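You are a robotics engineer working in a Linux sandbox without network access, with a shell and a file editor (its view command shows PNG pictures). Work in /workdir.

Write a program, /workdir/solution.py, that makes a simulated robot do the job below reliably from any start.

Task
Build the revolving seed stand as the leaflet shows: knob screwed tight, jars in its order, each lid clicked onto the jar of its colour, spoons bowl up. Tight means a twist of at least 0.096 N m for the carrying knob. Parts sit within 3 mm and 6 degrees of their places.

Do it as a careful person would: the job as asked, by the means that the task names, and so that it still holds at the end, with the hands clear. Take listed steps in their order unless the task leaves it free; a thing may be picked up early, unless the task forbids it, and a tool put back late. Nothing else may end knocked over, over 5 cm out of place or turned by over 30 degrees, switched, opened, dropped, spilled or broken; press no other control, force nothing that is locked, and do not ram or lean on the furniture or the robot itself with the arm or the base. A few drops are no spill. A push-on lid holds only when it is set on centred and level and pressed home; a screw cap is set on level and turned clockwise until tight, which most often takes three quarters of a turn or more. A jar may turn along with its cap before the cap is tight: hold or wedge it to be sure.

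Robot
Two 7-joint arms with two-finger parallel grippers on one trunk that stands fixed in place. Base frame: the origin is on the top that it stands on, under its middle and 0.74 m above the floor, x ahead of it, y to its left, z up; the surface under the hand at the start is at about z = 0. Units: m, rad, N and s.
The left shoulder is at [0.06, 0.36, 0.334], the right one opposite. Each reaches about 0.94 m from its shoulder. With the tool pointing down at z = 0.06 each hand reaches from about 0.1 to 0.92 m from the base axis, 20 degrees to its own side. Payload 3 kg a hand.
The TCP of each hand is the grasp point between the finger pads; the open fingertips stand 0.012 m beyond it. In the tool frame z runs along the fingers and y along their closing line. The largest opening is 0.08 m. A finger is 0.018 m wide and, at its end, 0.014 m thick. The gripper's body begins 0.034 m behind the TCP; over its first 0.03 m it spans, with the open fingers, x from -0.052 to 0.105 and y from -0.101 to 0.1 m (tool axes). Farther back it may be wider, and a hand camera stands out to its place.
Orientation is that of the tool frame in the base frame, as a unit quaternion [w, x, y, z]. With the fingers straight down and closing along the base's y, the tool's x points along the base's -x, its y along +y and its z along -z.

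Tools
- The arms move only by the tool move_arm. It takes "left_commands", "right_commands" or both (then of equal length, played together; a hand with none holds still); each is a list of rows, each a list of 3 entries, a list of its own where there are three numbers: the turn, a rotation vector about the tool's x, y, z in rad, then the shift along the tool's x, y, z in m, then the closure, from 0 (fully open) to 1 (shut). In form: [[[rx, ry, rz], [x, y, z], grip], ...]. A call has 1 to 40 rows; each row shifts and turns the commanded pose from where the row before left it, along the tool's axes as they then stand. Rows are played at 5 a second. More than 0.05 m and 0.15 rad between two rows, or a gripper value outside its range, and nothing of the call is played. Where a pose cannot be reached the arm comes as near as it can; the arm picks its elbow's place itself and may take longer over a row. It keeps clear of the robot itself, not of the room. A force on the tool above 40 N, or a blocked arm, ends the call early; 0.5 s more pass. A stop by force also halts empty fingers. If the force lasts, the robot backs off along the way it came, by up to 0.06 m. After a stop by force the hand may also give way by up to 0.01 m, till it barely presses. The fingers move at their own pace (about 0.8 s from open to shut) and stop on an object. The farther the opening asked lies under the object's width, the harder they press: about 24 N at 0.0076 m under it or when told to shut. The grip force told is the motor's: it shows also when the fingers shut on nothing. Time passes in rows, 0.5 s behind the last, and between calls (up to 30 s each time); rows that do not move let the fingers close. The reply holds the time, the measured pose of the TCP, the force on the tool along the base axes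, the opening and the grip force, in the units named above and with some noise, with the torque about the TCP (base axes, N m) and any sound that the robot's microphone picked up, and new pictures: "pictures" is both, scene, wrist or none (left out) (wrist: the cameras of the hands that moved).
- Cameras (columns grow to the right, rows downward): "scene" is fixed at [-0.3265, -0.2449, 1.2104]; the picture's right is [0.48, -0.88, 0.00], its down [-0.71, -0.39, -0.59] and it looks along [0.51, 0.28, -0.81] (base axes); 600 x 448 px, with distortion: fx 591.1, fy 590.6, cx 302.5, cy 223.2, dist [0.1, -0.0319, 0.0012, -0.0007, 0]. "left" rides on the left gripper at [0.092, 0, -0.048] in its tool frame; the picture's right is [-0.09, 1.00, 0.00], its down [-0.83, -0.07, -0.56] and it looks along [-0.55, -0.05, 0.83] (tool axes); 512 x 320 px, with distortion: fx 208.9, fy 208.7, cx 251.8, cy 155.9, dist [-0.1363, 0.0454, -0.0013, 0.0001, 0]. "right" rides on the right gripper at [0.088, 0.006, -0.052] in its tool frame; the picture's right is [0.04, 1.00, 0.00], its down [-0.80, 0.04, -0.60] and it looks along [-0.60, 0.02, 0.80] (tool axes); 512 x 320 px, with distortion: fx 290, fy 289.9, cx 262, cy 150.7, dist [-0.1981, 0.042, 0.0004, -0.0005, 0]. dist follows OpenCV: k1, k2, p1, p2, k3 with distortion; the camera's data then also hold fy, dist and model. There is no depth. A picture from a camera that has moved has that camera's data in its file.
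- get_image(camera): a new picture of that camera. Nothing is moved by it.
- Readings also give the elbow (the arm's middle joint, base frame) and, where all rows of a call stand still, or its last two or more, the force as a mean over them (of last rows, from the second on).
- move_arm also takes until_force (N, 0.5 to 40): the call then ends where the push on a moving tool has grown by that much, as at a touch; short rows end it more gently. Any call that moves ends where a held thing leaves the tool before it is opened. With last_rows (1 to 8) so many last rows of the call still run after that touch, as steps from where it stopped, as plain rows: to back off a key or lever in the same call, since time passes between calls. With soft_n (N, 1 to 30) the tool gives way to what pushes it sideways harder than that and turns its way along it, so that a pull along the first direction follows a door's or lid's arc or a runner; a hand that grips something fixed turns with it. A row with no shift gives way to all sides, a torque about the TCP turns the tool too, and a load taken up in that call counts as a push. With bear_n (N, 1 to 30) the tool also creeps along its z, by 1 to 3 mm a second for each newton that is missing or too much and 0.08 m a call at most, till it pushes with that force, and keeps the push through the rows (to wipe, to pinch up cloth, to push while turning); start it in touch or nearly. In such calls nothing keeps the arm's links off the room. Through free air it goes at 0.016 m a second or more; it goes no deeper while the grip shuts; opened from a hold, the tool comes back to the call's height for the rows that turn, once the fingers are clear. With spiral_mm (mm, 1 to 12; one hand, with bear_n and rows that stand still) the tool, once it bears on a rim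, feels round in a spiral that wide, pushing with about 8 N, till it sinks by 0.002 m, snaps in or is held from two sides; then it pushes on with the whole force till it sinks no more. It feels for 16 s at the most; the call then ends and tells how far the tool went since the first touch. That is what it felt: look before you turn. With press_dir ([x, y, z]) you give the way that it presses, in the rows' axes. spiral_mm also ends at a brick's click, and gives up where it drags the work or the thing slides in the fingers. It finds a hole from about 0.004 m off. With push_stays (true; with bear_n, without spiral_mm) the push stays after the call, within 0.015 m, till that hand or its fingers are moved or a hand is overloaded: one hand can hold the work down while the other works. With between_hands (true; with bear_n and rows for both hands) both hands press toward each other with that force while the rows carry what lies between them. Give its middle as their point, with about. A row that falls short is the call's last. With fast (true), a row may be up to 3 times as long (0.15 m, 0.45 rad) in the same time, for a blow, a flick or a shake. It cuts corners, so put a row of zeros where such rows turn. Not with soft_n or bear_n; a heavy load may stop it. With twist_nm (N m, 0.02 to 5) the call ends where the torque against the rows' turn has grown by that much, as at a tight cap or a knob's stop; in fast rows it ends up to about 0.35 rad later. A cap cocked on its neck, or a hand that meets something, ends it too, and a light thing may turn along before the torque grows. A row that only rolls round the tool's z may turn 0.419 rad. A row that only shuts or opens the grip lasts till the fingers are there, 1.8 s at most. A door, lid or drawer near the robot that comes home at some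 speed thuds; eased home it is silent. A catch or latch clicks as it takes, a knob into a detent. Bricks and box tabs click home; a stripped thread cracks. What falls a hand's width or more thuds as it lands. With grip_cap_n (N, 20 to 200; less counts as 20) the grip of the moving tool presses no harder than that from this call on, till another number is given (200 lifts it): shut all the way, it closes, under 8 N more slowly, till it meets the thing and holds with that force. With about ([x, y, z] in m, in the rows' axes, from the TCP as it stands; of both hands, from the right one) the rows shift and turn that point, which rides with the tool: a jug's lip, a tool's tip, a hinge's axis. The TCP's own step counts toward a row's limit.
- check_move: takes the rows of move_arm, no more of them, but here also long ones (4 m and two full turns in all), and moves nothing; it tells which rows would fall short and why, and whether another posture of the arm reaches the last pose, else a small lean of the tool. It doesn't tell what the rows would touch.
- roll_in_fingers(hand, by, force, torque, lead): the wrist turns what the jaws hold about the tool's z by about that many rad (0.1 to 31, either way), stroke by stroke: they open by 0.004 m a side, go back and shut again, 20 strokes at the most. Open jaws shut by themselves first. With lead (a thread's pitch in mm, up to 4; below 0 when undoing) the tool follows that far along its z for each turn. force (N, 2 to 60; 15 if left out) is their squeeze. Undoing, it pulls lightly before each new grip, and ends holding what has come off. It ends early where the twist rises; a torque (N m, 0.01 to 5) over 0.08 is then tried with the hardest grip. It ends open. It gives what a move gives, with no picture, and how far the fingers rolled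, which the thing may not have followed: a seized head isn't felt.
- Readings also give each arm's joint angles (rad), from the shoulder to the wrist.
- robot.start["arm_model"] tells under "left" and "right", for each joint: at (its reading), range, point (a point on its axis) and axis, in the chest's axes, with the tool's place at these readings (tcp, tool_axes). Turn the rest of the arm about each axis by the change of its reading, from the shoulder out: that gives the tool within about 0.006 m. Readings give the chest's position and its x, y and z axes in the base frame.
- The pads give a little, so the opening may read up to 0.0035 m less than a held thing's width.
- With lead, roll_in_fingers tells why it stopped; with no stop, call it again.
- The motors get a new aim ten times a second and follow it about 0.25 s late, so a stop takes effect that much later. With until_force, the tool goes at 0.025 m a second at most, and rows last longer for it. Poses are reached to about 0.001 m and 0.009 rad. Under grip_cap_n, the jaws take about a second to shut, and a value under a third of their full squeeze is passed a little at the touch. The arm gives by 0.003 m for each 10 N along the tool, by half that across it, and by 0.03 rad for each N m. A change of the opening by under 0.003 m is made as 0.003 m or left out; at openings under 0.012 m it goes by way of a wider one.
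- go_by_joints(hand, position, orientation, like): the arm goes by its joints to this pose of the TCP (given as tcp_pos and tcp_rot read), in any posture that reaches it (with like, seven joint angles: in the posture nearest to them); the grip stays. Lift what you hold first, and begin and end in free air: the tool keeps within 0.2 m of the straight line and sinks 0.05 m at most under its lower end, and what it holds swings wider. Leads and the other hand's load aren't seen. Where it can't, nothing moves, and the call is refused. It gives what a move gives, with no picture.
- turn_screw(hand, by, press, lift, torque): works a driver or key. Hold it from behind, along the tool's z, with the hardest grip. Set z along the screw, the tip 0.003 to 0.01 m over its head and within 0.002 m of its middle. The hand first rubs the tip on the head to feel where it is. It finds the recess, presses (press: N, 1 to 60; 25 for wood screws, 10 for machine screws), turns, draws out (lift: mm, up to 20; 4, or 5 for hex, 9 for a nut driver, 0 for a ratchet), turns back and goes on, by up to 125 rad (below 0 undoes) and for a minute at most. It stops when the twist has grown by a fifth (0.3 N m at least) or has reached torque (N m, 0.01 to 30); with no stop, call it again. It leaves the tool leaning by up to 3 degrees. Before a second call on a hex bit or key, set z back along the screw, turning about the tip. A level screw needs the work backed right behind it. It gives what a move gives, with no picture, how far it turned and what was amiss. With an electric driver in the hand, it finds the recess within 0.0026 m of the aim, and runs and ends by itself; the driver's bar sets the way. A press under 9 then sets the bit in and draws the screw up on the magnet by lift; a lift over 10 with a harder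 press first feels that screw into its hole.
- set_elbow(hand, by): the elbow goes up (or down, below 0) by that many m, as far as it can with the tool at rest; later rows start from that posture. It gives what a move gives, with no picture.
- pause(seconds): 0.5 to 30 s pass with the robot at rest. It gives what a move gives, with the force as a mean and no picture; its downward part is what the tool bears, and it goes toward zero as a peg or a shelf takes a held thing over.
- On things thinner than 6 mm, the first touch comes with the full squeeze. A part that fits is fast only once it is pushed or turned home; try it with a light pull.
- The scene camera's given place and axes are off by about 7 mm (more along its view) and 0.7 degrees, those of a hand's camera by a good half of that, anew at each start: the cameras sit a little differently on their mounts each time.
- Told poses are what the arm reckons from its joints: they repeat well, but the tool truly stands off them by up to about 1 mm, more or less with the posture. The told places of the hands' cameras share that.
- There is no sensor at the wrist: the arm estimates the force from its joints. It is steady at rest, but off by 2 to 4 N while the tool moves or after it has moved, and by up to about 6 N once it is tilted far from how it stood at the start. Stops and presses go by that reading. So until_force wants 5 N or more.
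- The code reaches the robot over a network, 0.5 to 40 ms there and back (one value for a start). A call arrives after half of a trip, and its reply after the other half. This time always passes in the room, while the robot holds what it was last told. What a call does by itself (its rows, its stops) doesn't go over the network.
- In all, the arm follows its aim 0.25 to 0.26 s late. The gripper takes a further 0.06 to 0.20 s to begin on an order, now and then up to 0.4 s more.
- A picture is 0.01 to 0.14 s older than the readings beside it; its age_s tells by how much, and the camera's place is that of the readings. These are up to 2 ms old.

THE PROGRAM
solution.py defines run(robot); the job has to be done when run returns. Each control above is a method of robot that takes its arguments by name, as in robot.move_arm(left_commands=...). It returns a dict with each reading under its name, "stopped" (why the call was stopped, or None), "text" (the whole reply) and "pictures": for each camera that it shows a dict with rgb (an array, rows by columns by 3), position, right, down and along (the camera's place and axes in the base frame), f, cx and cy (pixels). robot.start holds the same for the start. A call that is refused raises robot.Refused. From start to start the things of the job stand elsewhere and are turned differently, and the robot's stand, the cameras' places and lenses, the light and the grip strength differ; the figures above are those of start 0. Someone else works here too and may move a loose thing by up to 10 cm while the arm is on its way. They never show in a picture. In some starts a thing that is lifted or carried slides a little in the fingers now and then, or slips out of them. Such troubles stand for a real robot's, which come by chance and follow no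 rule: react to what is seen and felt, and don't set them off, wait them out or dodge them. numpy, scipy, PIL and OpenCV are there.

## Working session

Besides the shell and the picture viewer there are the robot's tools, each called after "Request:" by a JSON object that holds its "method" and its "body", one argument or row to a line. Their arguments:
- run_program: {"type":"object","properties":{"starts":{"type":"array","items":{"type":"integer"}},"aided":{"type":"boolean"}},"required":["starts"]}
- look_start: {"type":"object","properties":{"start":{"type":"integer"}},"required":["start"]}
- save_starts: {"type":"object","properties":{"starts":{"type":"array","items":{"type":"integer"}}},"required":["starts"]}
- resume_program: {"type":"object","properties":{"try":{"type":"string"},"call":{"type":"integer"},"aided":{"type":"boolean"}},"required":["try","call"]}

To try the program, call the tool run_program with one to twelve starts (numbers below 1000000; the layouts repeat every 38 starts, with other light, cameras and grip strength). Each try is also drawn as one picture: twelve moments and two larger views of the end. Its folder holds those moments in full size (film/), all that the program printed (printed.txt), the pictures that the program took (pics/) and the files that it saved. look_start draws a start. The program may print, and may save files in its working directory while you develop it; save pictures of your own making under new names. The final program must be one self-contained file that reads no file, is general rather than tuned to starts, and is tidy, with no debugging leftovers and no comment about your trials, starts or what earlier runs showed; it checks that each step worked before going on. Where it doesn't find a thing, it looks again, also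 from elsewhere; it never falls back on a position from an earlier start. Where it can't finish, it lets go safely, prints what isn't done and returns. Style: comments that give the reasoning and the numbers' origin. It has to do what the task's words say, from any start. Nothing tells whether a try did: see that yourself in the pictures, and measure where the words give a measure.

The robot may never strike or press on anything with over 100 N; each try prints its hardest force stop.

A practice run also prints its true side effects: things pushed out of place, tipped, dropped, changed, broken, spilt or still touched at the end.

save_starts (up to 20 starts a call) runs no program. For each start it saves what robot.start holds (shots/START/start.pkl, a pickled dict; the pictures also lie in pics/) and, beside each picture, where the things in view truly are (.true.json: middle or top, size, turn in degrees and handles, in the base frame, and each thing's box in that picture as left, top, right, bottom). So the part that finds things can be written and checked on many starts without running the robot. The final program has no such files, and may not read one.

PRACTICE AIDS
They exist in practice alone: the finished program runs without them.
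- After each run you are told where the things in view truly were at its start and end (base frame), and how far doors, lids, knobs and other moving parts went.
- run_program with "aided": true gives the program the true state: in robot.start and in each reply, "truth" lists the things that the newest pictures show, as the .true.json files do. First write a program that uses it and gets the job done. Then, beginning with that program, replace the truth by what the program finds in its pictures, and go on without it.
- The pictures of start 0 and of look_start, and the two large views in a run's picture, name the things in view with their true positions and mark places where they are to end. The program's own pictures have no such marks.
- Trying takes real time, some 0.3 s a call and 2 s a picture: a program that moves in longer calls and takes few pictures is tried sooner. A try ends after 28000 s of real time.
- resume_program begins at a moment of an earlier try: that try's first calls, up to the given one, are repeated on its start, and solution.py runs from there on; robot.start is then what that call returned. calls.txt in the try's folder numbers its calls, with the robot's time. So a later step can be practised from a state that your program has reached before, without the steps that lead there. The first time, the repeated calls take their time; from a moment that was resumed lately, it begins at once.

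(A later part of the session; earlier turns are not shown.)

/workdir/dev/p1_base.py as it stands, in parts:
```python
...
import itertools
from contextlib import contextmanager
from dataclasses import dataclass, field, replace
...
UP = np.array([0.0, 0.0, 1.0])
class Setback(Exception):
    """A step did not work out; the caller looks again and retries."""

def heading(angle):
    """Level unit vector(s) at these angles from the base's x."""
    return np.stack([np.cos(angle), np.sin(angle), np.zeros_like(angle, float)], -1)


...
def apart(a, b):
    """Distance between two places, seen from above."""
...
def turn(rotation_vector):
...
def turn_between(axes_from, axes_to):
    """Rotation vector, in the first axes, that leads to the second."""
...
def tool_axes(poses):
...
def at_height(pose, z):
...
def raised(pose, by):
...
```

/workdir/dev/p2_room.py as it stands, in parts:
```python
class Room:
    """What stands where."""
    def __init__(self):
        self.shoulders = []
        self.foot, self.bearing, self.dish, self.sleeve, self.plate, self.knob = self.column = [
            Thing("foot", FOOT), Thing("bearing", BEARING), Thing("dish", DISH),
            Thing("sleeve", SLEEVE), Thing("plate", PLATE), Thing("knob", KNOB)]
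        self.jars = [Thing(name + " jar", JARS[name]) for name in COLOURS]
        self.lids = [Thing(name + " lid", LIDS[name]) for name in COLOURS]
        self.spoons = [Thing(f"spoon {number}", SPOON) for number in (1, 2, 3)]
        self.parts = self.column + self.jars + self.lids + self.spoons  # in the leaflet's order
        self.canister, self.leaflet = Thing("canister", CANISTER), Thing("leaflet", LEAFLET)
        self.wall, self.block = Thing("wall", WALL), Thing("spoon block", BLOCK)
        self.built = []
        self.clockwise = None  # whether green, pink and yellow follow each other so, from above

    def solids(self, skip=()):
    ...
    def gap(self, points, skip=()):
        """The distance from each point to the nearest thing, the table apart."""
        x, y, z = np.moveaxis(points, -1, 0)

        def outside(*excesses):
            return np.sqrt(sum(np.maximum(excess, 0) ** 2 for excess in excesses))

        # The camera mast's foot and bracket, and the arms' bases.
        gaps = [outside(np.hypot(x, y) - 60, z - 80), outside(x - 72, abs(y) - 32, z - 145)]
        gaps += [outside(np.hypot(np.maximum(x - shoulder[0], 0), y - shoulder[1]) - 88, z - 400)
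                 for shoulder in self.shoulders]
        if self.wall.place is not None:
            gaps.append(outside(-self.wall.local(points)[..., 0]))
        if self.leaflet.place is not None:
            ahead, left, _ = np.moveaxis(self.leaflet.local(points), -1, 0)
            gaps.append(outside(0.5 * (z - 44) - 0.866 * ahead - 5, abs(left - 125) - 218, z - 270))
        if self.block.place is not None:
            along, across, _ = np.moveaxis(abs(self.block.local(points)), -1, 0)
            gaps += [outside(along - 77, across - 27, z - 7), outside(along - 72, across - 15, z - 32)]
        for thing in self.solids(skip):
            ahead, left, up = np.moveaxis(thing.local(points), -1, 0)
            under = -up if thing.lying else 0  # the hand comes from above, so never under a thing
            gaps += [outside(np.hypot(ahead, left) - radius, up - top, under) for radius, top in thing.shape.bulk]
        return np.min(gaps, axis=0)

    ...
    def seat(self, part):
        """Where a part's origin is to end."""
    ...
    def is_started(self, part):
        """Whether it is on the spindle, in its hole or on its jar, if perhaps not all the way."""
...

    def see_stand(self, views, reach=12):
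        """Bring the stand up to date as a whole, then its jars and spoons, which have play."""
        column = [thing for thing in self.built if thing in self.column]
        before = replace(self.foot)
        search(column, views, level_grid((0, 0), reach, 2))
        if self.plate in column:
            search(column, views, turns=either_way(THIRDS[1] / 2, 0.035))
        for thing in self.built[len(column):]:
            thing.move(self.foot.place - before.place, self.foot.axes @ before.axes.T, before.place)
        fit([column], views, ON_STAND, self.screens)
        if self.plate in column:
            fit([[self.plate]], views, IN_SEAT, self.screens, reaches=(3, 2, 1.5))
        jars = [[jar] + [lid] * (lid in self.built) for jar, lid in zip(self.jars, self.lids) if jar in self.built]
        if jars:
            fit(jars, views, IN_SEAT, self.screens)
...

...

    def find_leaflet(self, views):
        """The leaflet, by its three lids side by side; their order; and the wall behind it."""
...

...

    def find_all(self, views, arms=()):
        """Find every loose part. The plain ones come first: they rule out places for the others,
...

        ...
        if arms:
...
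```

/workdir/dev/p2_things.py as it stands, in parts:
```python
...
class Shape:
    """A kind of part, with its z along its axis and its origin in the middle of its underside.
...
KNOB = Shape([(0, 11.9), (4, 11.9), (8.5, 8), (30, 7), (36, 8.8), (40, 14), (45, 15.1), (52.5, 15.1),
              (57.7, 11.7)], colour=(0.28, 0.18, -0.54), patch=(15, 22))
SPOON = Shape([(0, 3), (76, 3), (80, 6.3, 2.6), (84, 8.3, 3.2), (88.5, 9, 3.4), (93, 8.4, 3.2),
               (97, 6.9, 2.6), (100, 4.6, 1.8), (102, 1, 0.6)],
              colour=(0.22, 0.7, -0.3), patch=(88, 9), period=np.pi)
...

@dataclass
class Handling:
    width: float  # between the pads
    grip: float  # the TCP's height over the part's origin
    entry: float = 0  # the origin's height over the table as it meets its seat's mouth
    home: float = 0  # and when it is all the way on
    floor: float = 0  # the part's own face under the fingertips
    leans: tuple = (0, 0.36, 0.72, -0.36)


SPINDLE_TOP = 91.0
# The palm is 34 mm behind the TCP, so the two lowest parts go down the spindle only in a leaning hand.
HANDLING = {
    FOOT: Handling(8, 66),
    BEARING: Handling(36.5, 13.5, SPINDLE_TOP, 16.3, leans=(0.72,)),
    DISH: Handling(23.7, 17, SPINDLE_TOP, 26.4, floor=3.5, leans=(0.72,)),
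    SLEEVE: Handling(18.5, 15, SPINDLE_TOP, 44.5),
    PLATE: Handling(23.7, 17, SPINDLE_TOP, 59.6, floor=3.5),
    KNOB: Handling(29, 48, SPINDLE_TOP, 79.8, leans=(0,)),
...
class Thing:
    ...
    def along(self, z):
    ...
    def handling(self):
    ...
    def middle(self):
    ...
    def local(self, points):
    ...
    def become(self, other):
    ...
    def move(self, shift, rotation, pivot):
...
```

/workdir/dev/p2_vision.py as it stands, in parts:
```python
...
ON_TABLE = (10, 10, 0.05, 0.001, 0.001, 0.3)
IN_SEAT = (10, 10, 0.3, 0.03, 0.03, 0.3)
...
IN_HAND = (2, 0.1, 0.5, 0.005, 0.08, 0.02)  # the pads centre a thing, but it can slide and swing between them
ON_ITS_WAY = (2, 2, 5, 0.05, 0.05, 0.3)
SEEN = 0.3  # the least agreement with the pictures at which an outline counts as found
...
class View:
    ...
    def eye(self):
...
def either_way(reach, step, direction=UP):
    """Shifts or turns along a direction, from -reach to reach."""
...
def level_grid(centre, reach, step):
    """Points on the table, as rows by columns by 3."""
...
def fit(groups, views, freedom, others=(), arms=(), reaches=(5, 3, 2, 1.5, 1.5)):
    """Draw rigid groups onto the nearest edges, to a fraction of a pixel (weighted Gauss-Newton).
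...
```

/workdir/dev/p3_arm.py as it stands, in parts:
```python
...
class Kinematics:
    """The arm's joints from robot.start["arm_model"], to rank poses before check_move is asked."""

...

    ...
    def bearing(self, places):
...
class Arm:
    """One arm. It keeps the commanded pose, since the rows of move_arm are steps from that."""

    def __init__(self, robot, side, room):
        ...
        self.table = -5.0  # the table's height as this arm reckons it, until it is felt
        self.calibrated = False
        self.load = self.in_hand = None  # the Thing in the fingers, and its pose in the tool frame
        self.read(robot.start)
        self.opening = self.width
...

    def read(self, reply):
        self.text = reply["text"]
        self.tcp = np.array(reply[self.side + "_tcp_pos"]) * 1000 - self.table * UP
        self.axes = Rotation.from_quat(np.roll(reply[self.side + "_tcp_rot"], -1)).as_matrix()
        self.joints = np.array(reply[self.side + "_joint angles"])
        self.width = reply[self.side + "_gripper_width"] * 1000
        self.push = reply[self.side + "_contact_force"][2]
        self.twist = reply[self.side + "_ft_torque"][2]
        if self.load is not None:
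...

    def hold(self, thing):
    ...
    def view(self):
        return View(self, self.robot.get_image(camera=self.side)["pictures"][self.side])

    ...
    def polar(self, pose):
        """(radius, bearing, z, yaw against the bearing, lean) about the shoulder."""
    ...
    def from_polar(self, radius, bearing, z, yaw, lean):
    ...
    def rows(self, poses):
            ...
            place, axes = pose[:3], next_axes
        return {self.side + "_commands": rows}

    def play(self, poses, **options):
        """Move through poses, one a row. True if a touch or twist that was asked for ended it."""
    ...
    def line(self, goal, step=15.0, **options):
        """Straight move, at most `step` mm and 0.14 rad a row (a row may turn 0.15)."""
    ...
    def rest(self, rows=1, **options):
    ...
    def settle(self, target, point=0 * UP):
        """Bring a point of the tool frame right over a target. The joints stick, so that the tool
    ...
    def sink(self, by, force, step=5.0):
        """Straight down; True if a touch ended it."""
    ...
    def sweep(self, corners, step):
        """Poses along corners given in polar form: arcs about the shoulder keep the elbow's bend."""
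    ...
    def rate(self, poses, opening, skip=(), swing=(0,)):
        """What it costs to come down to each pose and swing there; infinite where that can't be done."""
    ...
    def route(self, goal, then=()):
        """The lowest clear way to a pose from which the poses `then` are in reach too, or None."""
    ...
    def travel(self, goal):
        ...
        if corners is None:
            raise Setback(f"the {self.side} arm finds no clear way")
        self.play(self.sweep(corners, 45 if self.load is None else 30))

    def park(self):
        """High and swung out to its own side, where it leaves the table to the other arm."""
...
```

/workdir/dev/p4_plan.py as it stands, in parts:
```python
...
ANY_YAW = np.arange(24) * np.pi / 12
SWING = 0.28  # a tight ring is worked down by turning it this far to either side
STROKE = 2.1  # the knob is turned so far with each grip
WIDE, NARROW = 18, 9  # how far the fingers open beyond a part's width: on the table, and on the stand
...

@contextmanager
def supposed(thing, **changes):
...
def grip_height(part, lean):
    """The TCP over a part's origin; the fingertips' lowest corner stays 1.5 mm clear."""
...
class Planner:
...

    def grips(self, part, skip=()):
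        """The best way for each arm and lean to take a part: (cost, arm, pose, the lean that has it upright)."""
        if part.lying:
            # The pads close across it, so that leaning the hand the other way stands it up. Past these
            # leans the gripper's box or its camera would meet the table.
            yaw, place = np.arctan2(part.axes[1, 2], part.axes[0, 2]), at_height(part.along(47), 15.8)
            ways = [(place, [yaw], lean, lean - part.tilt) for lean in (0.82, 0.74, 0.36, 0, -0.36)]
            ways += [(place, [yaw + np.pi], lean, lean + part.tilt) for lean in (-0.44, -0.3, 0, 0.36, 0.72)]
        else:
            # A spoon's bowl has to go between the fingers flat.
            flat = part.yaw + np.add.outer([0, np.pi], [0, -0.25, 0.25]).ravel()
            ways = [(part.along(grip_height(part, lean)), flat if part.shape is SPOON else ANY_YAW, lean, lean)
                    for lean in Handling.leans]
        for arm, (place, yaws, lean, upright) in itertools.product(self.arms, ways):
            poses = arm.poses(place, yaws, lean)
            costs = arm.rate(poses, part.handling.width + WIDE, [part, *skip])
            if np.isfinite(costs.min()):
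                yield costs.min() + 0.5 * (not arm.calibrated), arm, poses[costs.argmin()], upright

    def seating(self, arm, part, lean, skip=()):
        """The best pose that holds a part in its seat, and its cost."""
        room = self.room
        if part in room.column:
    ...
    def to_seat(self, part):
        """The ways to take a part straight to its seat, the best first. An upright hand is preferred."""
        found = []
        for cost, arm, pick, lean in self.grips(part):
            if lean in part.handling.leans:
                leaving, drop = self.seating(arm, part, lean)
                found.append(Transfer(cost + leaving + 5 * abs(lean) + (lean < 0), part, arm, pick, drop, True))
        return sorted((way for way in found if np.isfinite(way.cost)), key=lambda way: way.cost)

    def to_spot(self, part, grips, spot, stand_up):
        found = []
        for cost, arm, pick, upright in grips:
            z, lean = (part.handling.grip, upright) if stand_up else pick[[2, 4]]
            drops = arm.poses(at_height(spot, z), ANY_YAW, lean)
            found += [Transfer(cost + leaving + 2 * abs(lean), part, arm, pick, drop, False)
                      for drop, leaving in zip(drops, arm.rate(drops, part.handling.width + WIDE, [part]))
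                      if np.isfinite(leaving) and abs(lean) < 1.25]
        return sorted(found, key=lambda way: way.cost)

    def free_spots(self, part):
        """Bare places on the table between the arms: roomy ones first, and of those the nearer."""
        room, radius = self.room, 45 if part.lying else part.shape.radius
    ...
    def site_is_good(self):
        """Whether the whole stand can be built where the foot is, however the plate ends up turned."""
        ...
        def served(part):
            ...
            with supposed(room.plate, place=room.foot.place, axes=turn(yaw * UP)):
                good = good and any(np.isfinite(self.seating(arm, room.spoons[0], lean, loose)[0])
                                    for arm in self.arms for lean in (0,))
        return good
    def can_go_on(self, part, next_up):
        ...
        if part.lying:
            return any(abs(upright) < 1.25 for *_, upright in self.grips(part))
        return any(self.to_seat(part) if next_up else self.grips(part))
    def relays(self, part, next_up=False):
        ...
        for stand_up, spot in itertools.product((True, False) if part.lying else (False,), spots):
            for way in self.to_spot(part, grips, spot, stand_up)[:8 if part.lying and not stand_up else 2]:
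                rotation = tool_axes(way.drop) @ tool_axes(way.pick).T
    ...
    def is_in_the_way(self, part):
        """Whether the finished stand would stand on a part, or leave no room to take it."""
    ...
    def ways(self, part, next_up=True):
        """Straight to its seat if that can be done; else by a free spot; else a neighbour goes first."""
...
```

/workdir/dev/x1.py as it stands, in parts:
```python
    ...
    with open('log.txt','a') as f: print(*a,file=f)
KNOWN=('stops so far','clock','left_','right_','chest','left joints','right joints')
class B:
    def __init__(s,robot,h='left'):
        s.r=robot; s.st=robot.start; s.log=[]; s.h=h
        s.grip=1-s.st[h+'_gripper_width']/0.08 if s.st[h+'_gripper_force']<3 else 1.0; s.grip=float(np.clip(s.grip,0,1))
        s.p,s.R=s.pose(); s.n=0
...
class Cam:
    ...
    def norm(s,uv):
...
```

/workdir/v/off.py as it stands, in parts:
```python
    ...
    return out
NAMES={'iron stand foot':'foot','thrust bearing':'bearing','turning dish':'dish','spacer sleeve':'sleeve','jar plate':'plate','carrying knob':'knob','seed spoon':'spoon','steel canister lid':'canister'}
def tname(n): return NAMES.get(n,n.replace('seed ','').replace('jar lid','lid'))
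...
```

```bash
cd /workdir && python3 - <<'E'
s=open('dev/p4_plan.py').read()
a=s.index("@dataclass\nclass Transfer"); b=s.index("@contextmanager")
s=s[:a]+'''@dataclass
class Way:
    """How a part is taken, and where it is let go."""
    cost: float
    part: Thing
    arm: Arm
    pick: np.ndarray
    width: float
    upright: float  # the hand's lean at which the part is upright
    drop: np.ndarray = None
    to_seat: bool = False


def cheapest(ways):
    return sorted((way for way in ways if np.isfinite(way.cost)), key=lambda way: way.cost)


'''+s[b:]
a=s.index("    def grips("); b=s.index("    def seating(")
s=s[:a]+'''    def grips(self, part, skip=()):
        """The best way to take a part for each arm and lean."""
        width = part.handling.width
        if part.lying:
            # With the pads across it, leaning the hand the other way stands it up. Past these leans
            # the gripper's box or its camera would meet the table. End to end it can only be shifted.
            yaw, head = np.arctan2(part.axes[1, 2], part.axes[0, 2]), at_height(part.along(47), 15.8)
            kinds = [(head, [yaw], lean, width, lean - part.tilt) for lean in (0.82, 0.74, 0.36, 0, -0.36)]
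            kinds += [(head, [yaw + np.pi], lean, width, lean + part.tilt) for lean in (-0.44, -0.3, 0, 0.36, 0.72)]
            kinds += [(at_height(part.middle, 15.8), [yaw - np.pi / 2, yaw + np.pi / 2], lean,
                       part.shape.height, np.inf) for lean in (0, 0.36, -0.36)]
        else:
            kinds = [(part.along(grip_height(part, lean)), ANY_YAW, lean, width, lean) for lean in Handling.leans]
        for arm, (place, yaws, lean, width, upright) in itertools.product(self.arms, kinds):
            poses = arm.poses(place, yaws, lean)
            costs = arm.rate(poses, width + WIDE, [part, *skip]) + 0.5 * (not arm.calibrated)
            if part.shape is SPOON:  # its bowl goes between the fingers best when it is flat to them
                costs += 8 * np.sin(poses[:, 3] - part.yaw) ** 2
            if np.isfinite(costs.min()):
                yield Way(costs.min(), part, arm, poses[costs.argmin()], width, upright)

'''+s[b:]
a=s.index("        found = []\n        for cost, arm, pick, lean in self.grips"); b=s.index("    def free_spots(")
s=s[:a]+'''        found = []
        for way in self.grips(part):
            if way.upright in part.handling.leans:
                cost, drop = self.seating(way.arm, part, way.upright)
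                found.append(replace(way, cost=way.cost + cost + 5 * abs(way.upright), drop=drop, to_seat=True))
        return cheapest(found)

    @staticmethod
    def to_spot(grips, spot, stand_up):
        found = []
        for way in grips:
            z, lean = (way.part.handling.grip, way.upright) if stand_up else way.pick[[2, 4]]
            if abs(lean) < 1.25:
                drops = way.arm.poses(at_height(spot, z), ANY_YAW, lean)
                found += [replace(way, cost=way.cost + cost + 2 * abs(lean), drop=drop)
                          for drop, cost in zip(drops, way.arm.rate(drops, way.width + WIDE, [way.part]))]
        return cheapest(found)

'''+s[b:]
s=s.replace("return any(abs(upright) < 1.25 for *_, upright in self.grips(part))","return any(self.to_spot(self.grips(part), part.middle, stand_up=True))").replace("self.to_spot(part, grips,","self.to_spot(grips,")
s=s.replace("""                good = good and any(np.isfinite(self.seating(arm, room.spoons[0], lean, loose)[0])
                                    for arm in self.arms for lean in (0,))""","""                good = good and served(room.spoons[0])""")
open('dev/p4_plan.py','w').write(s)
s=open('dev/p2_things.py').read()
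s=s.replace("(0, 0.36, 0.72, -0.36)","(0, 0.36, 0.72, -0.45)")
open('dev/p2_things.py','w').write(s)
s=open('dev/p2_room.py').read()
s=s.replace("""y - shoulder[1]) - 88, z - 400)
                 for shoulder in self.shoulders]""","""y - shoulder[1]) - radius, z - top)
                 for shoulder in self.shoulders for radius, top in ((84, 60), (66, 400))]""")
open('dev/p2_room.py','w').write(s)
E
cat > dev/p5_job.py <<'E'


# ---------------------------------------------------------------------------------------------
# The job
# ---------------------------------------------------------------------------------------------

HOVER = 60  # the fingertips wait this far over a grip, clear of the part
TOUCH = 7  # N; the force reading wanders by up to 4 N in a move
HOME = 1.8  # a part this near to its seat's height is home; the task allows 3 mm


class Builder:
    def __init__(self, robot):
        self.room = Room()
        self.arms = [Arm(robot, side, self.room) for side in ("left", "right")]
        self.planner = Planner(self.room, self.arms)
        self.way = None  # the way of the part that is in hand

    # -- looking ------------------------------------------------------------------------------

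    def sweep_views(self, stations):
        """Pictures from high up, with the hands drawn in; stations are (swing toward the middle, lean)."""
        views = []
        for arm in self.arms:
            self.make_room_for(arm)
            for swing, lean in stations:
                with suppress(NoWay):
                    arm.travel(arm.from_polar(280, -swing * arm.outward, 380, 0, lean))
                    views.append(arm.view())
        return views

    def first_survey(self):
        # Until the wall is known, the hands only rise, draw in and stay upright.
        for arm in self.arms:
            arm.opening = 80
            start = arm.polar(arm.pose)
            arm.play(arm.sweep([start, at_height(start, 390), np.r_[280, start[1], 390, start[3:]]], 40))
        views = self.sweep_views([(0.8, 0), (0.3, 0), (-0.3, 0)])
        self.room.find_leaflet(views)
        views += self.sweep_views([(1.35, 0.45), (0.75, 0.45), (0.1, 0.45)])
        self.room.find_all(views, self.arms)

    def survey(self, attempt):
        """Find everything anew, from other places at each attempt."""
        room, off = self.room, (0.15, -0.15, 0)[attempt % 3]
        views = self.sweep_views([(1.3 + off, 0.5), (0.7 + off, 0.45), (0.5 - off, 0.1), (off, 0.4), (-0.5, 0.3)])
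        if room.built:
            room.see_stand(views, reach=110)
        room.find_all(views)

    def make_room_for(self, arm):
        for other in self.arms:
            if other is not arm:
                other.park()

    def calibrate(self, arm):
        """Feel the table's height, then set the camera right on the foot and what lies about it."""
        room = self.room
        for spot in self.planner.free_spots(replace(room.sleeve, place=room.foot.place)):
            poses = arm.poses(at_height(spot, 12), ANY_YAW, 0)
            costs = arm.rate(poses, 20)
            if np.isfinite(costs.min()):
                break
        else:
            raise Setback("there is no bare spot at which to feel the table")
        arm.opening = 20
        pose = poses[costs.argmin()]
        arm.travel(raised(pose, HOVER))
        if arm.sink(HOVER - 14, TOUCH) or not arm.sink(30, TOUCH, step=1.2):
            raise Setback("the table isn't where it was seen")
        error = arm.tcp[2] - 12  # the fingertips stand 12 mm beyond the TCP
        arm.table, arm.aim = arm.table + error, arm.aim - error * UP
        arm.line(raised(pose, HOVER))
        arm.opening, views = 80, []
        # An error of the mount turns with the hand, while the things stay: that tells them apart.
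        for yaw, z in ((-1.6, 170), (0, 230), (1.6, 170), (3.0, 200), (0, 150)):
            with suppress(NoWay):
                arm.travel(arm.poses(at_height(room.foot.place, z), [arm.kin.bearing(room.foot.place) + yaw], 0)[0])
                views.append(arm.view())
        column = [thing for thing in room.column if thing in room.built or thing is room.foot]
        groups = [column] + [[thing] for thing in room.solids([*room.built, room.foot, room.canister, *room.spoons])]
        fit(groups, views, ON_TABLE, room.screens, [arm], reaches=(10, 8, 5, 3, 2, 1.5, 1.5))
        arm.calibrated = True

    def views_from(self, arm, pose, aside):
        """Pictures from both sides of a pose, which see round whatever hides the middle."""
        views = []
        for side in (1, -1):
            with suppress(NoWay):
                arm.travel(pose + np.r_[side * aside * heading(pose[3] + np.pi / 2), 0, 0])
                views.append(arm.view())
        arm.travel(pose)
        return views + [arm.view()] * (len(views) < 2) if len(views) < 2 else views

    def see_stand(self, views):
        if self.room.see_stand(views) < SEEN:
            raise Setback("the stand isn't where it was")

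    def see_part(self, part, views):
        before = replace(part)
        turns = either_way(0.3, 0.1) if part.lying else either_way(part.shape.period / 2, 0.1)
        search([part], views, level_grid((0, 0), 9, 1.5), turns, self.room.screens, part.middle)
        fit([[part]], views, IN_SEAT if part.shape is SPOON else ON_TABLE, self.room.screens)
        if search([part], views, others=self.room.screens) < SEEN:
            part.become(before)
            raise Setback(f"the {part.name} isn't where it was")

    def see_load(self, arm):
        """Look how the part sits in the fingers now, as it may have slid."""
        part, view = arm.load, arm.view()
        if abs(arm.width - self.way.width) > 3.5:
            raise Setback(f"the {part.name} isn't in the fingers")
        grip = Thing("grip", Shape(), arm.tcp, turn(arm.pose[3] * UP))
        fit([[grip, part]], [view], IN_HAND, self.room.screens, reaches=(9, 6, 4, 3, 2, 1.5))
        if search([part], [view], others=self.room.screens) < 0.2:
            raise Setback(f"the {part.name} sits badly in the fingers")
        arm.hold(part)
        return view

    # -- taking and leaving -------------------------------------------------------------------

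    def choose(self, ways):
        """The first way that the robot's own check allows too."""
        for way in itertools.islice(ways, 12):
            self.make_room_for(way.arm)
            if all(way.arm.route(raised(pose, HOVER), [pose]) for pose in (way.pick, way.drop)):
                return way
        raise Setback("no hand can take it and place it")

    def take(self, way):
        arm, part, self.way = way.arm, way.part, way
        arm.opening, hover, before = min(way.width + WIDE, 80), raised(way.pick, HOVER), replace(part)
        if part.shape in (SPOON, KNOB):  # one picture tells little about how far off a slim thing is
            self.see_part(part, self.views_from(arm, hover, 35))
        else:
            arm.travel(hover)
            self.see_part(part, [arm.view()])
        way.pick[:2] = (part.place + part.axes @ before.local(way.pick[:3]))[:2]
        if part.lying:
            way.pick[3] += turn_between(np.eye(3), part.axes @ before.axes.T)[2]
        arm.line(raised(way.pick, HOVER - 10))
        if arm.sink(HOVER - 10, TOUCH) and arm.tcp[2] > way.pick[2] + 1.5:
            raise Setback(f"the hand met something on its way to the {part.name}")
        arm.settle(way.pick[:3])
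        arm.grip(0)
        if abs(arm.width - way.width) > 3:
            raise Setback(f"the fingers missed the {part.name}")
        # The pads have centred it and set it square to themselves.
        closing, axis = arm.axes[:, 1], part.axes[:, 2]
        if np.isfinite(way.upright):
            pinched = part.along(part.local(arm.tcp)[2])
            part.move(closing * (closing @ (arm.tcp - pinched)), turn(np.cross(closing, axis) * (closing @ axis)), pinched)
        arm.hold(part)
        arm.line(raised(arm.pose, 35), 6)
        self.see_load(arm)

    def let_go(self, arm, by):
        arm.load = None
        arm.grip(min(arm.width + by, 80))
        arm.line(raised(arm.pose, HOVER), 12)

    def set_down(self, arm, pose):
        arm.travel(raised(pose, 35))
        arm.settle(pose[:3])
        if not arm.sink(30, TOUCH):
            arm.sink(6, TOUCH, step=1.5)
        self.let_go(arm, WIDE)

    # -- fitting ------------------------------------------------------------------------------

    def start(self, arm, part, pose):
        """Bring a part that is in hand into the mouth of its seat."""
        room, entry = self.room, part.handling.entry
        top = max(thing.along(thing.shape.height)[2] for thing in room.built)
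        hover = raised(pose, top + 12 - part.handling.home)
        if part in (room.dish, room.plate):  # these hide the stand, which was seen just before
            arm.travel(hover)
        else:
            self.see_stand(self.views_from(arm, hover, 50))
        cost, pose = self.planner.seating(arm, part, pose[4])
        if np.isinf(cost):
            raise Setback(f"the {part.name}'s seat has moved out of reach")
        arm.travel(at_height(pose, hover[2]))
        for gap in (12, 3):
            # Lean the hand by as much as the part has swung in the fingers.
            pose = arm.pose + np.r_[0, 0, 0, 0, np.cross(part.axes[:, 2], UP) @ arm.axes[:, 1]]
            pose[:3] = at_height(room.seat(part), entry + gap) - tool_axes(pose) @ arm.in_hand.place
            if arm.line(pose, 5, until_force=TOUCH):
                raise Setback(f"the {part.name} met something over its seat")
            if gap > 3:
                self.see_load(arm)
        arm.settle(room.seat(part), arm.in_hand.place)
        if arm.sink(part.place[2] - entry + 6, TOUCH, step=1.2) and not room.is_started(part):
            arm.rest(10, bear_n=7, spiral_mm=4, press_dir=(-UP @ arm.aim_axes).tolist())
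        if not room.is_started(part):
            raise Setback(f"the {part.name} didn't go in")

    def lower(self, arm, part):
        """Take a part down to its seat; a ring that sits tight is worked down by turning it to and fro."""
        home = part.handling.home
        if part.place[2] > home + 6:
            arm.sink(part.place[2] - home - 4, 10, step=3)
        if part.place[2] > home + 0.5:
            arm.sink(part.place[2] - home + 1.5, TOUCH, step=1.2)
        yaw, stuck = arm.pose[3], 0
        for side in itertools.cycle((1, -1)):
            before = part.place[2]
            if before < home + 0.5 or stuck == 3 or part not in self.room.column:
                break
            # The arm gives 0.3 mm for each newton, so an aim 9.5 mm under the tool is a push of 32 N.
            z = max(arm.aim[2] - 3, arm.tcp[2] - 9.5)
            arm.line(np.r_[arm.aim[:2], z, yaw + side * SWING, arm.pose[4]])
            stuck = stuck + 1 if part.place[2] > before - 0.3 and (arm.push > 22 or before < home + HOME) else 0
        arm.line(at_height(arm.pose, arm.tcp[2]))

    def click(self, arm, lid):
        """Press a lid on, 5 N harder at each step, until it is heard to snap."""
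        while arm.tcp[2] - arm.aim[2] < 9.5 and lid.place[2] > lid.handling.home - 6:
            arm.line(raised(arm.pose, -1.5))
            if "snap" in arm.heard:
                break
        arm.line(raised(arm.pose, lid.handling.home - lid.place[2] + arm.tcp[2] - arm.aim[2]), 3)
        if "snap" not in arm.heard:
            raise Setback(f"the {lid.name} didn't click")

    def screw(self, arm, knob):
        """Turn the knob down stroke by stroke, until it bears a twist well over the 0.096 N m asked.

        The torque reading drifts by about 0.1 N m while the arm moves, so the twist is taken at
        rest, as what the reading loses when the fingers open.
        """
        yaw, pitch = arm.pose[3], 1.25
        arm.grip(0, grip_cap_n=30)  # the pads then slip before the thread is harmed
        for _ in range(32):  # the thread is 7 turns long at most; the rest is for it to catch
            start = arm.tcp
            goal = np.r_[arm.aim[:2], start[2] - 1 - pitch * STROKE / (2 * np.pi), yaw - STROKE, 0]
            if arm.line(goal, twist_nm=0.2):
                arm.line(arm.pose - [0, 0, 0, 0.12, 0])
            loaded, axis = arm.twist, arm.tcp
            arm.load = None
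            arm.grip(knob.handling.width + NARROW)
            twist = abs(loaded - arm.twist)
            if twist > 0.13 and knob.place[2] < knob.handling.home + 3:
                print(f"The knob is tight: it bore {twist:.2f} N m.")
                return
            arm.line(np.r_[arm.aim[:2], axis[2], yaw, 0])
            arm.settle(axis)
            arm.grip(0)
            arm.hold(knob)
        raise Setback("the knob doesn't get tight")

    def drive_home(self, arm, part):
        room = self.room
        (self.screw if part is room.knob else self.click if part in room.lids else self.lower)(arm, part)
        felt = part.place[2] - part.handling.home
        self.let_go(arm, NARROW)
        arm.rest(grip_cap_n=200)
        arm.opening = 80
        views = self.views_from(arm, at_height(arm.pose, max(arm.aim[2], 150)), 50)
        self.see_stand(views)
        search([part], views, either_way(8, 1), others=room.screens)
        fit([[part]], views, ON_ITS_WAY, room.screens)
        if search([part], views, others=room.screens) < SEEN or np.linalg.norm(part.place - room.seat(part)) > 3:
            raise Setback(f"the {part.name} isn't seen in its place")
        if part in room.column:
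            part.place, part.axes = room.seat(part), turn(part.yaw * UP)
        room.built.append(part)

    # -- the steps ----------------------------------------------------------------------------

    def carry_out(self, ways):
        way = self.choose(ways)
        arm, part = way.arm, way.part
        if not arm.calibrated:
            self.calibrate(arm)
        if way.to_seat and part in (self.room.dish, self.room.plate):
            arm.opening = 80
            self.see_stand(self.views_from(arm, at_height(way.drop, 150), 50))
        self.take(way)
        if way.to_seat:
            arm.heard = ""
            self.start(arm, part, way.drop)
            self.drive_home(arm, part)
        else:
            self.set_down(arm, way.drop)
            self.see_part(part, [arm.view()])

    def advance(self):
        """Do the next thing that the leaflet's next step needs."""
        room, planner = self.room, self.planner
        missing = [part.name for part in room.parts if part.place is None]
        if missing:
            raise Setback("not found: " + ", ".join(missing))
        part = next(part for part in room.parts if part not in room.built)
        if part is not room.foot:
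            self.carry_out(planner.ways(part))
        elif not planner.site_is_good():
            self.carry_out(planner.ways(part, next_up=False))
        elif crowding := [other for other in room.parts[3:] if planner.is_in_the_way(other)]:
            self.carry_out(planner.ways(crowding[0], next_up=False))
        else:
            room.built.append(part)

    def withdraw(self):
        """Empty the hands safely and lift them."""
        for arm in self.arms:
            if arm.load is not None and arm.width > self.way.width - 4 and not self.room.is_started(arm.load):
                with suppress(Setback):
                    arm.line(raised(arm.pose, 30), 6)
                    self.set_down(arm, self.way.pick)
            if arm.opening == 0:
                self.let_go(arm, NARROW)
            arm.line(at_height(arm.pose, max(arm.aim[2], 180)))
            arm.opening = 80

    def build(self):
        self.first_survey()
        setbacks = 0
        while len(self.room.built) < len(self.room.parts) and setbacks < MOST_SETBACKS:
            try:
                self.advance()
            except Setback as trouble:
                print(f"Setback: {trouble}.")
                setbacks += 1
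                self.withdraw()
                self.survey(setbacks)
        for arm in self.arms:
            arm.park()


MOST_SETBACKS = 12


def run(robot):
    builder = Builder(robot)
    builder.build()
    left = [part.name for part in builder.room.parts if part not in builder.room.built]
    print("Not done: " + ", ".join(left) if left else "The stand is built.")
E
python3 - <<'E'
s=open('dev/p1_base.py').read()
s=s.replace("import contextmanager","import contextmanager, suppress").replace('''def heading(''','''class NoWay(Setback):
    """A pose can't be reached; nothing has moved."""


def heading(''')
open('dev/p1_base.py','w').write(s)
s=open('dev/p3_arm.py').read()
s=s.replace('raise Setback(f"the {self.side} arm finds no clear way")','raise NoWay(f"the {self.side} arm finds no clear way")')
s=s.replace("""        self.calibrated = False
""","""        self.calibrated = False
        self.heard = ""
""").replace("""        self.text = reply["text"]
""","""        self.text = reply["text"]
        self.heard += " ".join(line for line in self.text.splitlines() if "heard" in line)
""")
open('dev/p3_arm.py','w').write(s)
E
cat > dev/hooks.py <<'E'

# ======================= development hooks (not part of the final program) =======================
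import pickle,time,traceback,functools
np.set_printoptions(precision=2,suppress=True,linewidth=250)
_D=dict(n=0,pics=[],truth={},clock=0,depth=0,B=None)
def LOG(*a):
    with open('log.txt','a') as f: print(f"{_D['n']:4d} {_D['clock']:6.1f}"+' '*_D['depth'],*a,file=f)
_print=print
def print(*a,**k):
    if 'file' not in k: LOG('PRINT',*a)
    _print(*a,**k)
_NAMES={'iron stand foot':'foot','thrust bearing':'bearing','turning dish':'dish','spacer sleeve':'sleeve','jar plate':'plate','carrying knob':'knob','seed spoon':'spoon','steel canister lid':'canister'}
def _tn(n): return _NAMES.get(n,n.replace('seed ','').replace('jar lid','lid'))
def _cmp(t):
    if t.place is None: return f'{t.name}:None'
    T=_D['truth'].get('spoon' if t.shape is SPOON else t.name); s=f'{t.name}{t.place.round(1)}t{np.degrees(t.tilt):.1f}'
    if not T: return s
    u=min(T,key=lambda u:apart(np.array(u['centre'])*1000,t.middle)); e=t.middle+_D['B'].arms[0].table*UP-np.array(u['centre'])*1000
    return s+f" err{e.round(1)}T{u['tilt']}"
class _Robot:
    def __init__(s,r): s.r=r; s.start=r.start; s.Refused=r.Refused
    def __getattr__(s,name):
        def call(**k):
            r=getattr(s.r,name)(**k); _D['n']+=1; _D['clock']=r.get('clock',_D['clock'])
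            if name=='get_image':
                g={}
                for t in r.get('truth') or []: g.setdefault(_tn(t['name']),[]).append(t)
                _D['truth'].update(g); _D['last']=r.get('truth')
            if name=='check_move' and 'short' in r['text']: LOG('check',r['text'][:260].replace('\n',' '))
            if name=='move_arm':
                h='left' if 'left_commands' in k else 'right'; o={a:b for a,b in k.items() if 'commands' not in a and a!='press_dir'}
                x=' | '.join(l[:200] for l in r['text'].split('\n') if not l.startswith(('stops so far','clock','left_','right_','chest','left joints','right joints'))).replace("the force on the tool changed by as much as was asked; the commanded pose now lies on the row's line, as far along as the tool got",'touch')
                LOG('.',h[0],len(k[h+'_commands']),o or '',(np.array(r[h+'_tcp_pos'])*1000).round(1),'F',np.array(r[h+'_contact_force']).round(0),'M',r[h+'_ft_torque'][2],'w',round(r[h+'_gripper_width']*1000,1),r[h+'_gripper_force'],x)
            return r
        return call
def _wrap(cls,name,after=None,before=None):
    f=getattr(cls,name)
    @functools.wraps(f)
    def g(self,*a,**k):
        if before: LOG('>',name,before(self,*a,**k))
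        _D['depth']+=1
        try: r=f(self,*a,**k)
        except Setback as e:
            if not getattr(e,'told',0): e.told=1; LOG('!',name,e,'score',_D.get('score'),_D.get('who'))
            raise
        finally: _D['depth']-=1
        if after: LOG('<',name,after(self,r,*a,**k))
        return r
    setattr(cls,name,g)
_search=search
def search(g,*a,**k):
    r=_search(g,*a,**k); _D['score']=round(float(r),2)
    if len(g[-1].shape.profile): _D['who']=_cmp(g[-1])
    return r
_view=Arm.view
def _v(a):
    v=_view(a); p=dict(v.picture); rm=a.room
    p.update(hand=a.side,tcp=a.tcp+a.table*UP,axes=a.axes,w=a.width,truth=_D.get('last'),n=_D['n'],mount=a.mount,table=a.table,load=a.load and a.load.name,built=[t.name for t in rm.built],things={t.name:(t.place,t.axes) for t in rm.parts+[rm.leaflet,rm.wall,rm.block,rm.canister]})
    _D['pics'].append(p); LOG('. pic',len(_D['pics'])-1); return v
Arm.view=_v
_wrap(Room,'find_leaflet',lambda s,r,v:(s.leaflet.place,round(np.degrees(s.leaflet.yaw)),s.clockwise,'wall',s.leaflet.local(s.wall.place),round(np.degrees(s.wall.yaw)),_D['score']))
_wrap(Room,'find_all',lambda s,r,*a:' '.join(c for c in (_cmp(t) for t in s.parts+[s.canister]) if 'err' not in c or max(abs(float(x)) for x in c.split('err[')[1].split(']')[0].split()[:2])>4))
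_wrap(Room,'see_stand',lambda s,r,*a,**k:f'{r:.2f} '+_cmp(s.foot)+(f' plate yaw {np.degrees(s.plate.yaw):.1f} t{np.degrees(s.plate.tilt):.1f} {s.plate.place-s.foot.place}' if s.plate in s.built else ''))
_wrap(Builder,'calibrate',lambda s,r,a:(a.side,round(a.table,2),a.mount*[1,1,1,1e3,1e3,1e3]),lambda s,a:a.mount*[1,1,1,1e3,1e3,1e3])
_wrap(Builder,'see_part',lambda s,r,p,v:f"{_D['score']} "+_cmp(p))
_wrap(Builder,'see_load',lambda s,r,a:f"{_D['score']} {a.in_hand.place} {a.in_hand.axes[:,2]} "+_cmp(a.load),lambda s,a:f'{a.in_hand.place} {a.in_hand.axes[:,2]}')
_wrap(Builder,'choose',lambda s,w,*a:f'=== {w.part.name} {w.arm.side} {w.pick} -> {w.drop} seat={w.to_seat}')
_wrap(Builder,'start',lambda s,r,a,p,*x:f'miss {(p.place-s.room.seat(p)).round(1)}')
_wrap(Builder,'drive_home',lambda s,r,a,p:f"OK {_D['score']} {_D['who']}")
for _n in ('lower','click','screw'): _wrap(Builder,_n,lambda s,r,a,p:f'felt {p.place[2]-p.handling.home:.1f}')
for _n in ('take','set_down','advance'): _wrap(Builder,_n)
_init=Builder.__init__
def _i(s,r): _init(s,r); _D['B']=s
Builder.__init__=_i
_run=run
def run(robot):
    try: _run(_Robot(robot))
    except BaseException: LOG('! CRASH',traceback.format_exc()); raise
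    finally: LOG('< cpu',round(time.process_time())); pickle.dump(_D['pics'],open('log.pkl','wb'))
E
cat > dev/mk.sh <<'E'
cd /workdir; cat dev/p1_base.py dev/p2_things.py dev/p2_vision.py dev/p2_room.py dev/p3_arm.py dev/p4_plan.py dev/p5_job.py > final.py
if [ "$1" = final ]; then cp final.py solution.py; else cat final.py dev/hooks.py > solution.py; echo "$1" >> solution.py; fi
python3 -c "import solution"; wc -l final.py
E
sh dev/mk.sh "MOST_SETBACKS=3"; df -h . | tail -1
```

```text
1403 final.py
/dev/vda        252G  1.9G   80G   3% /
```

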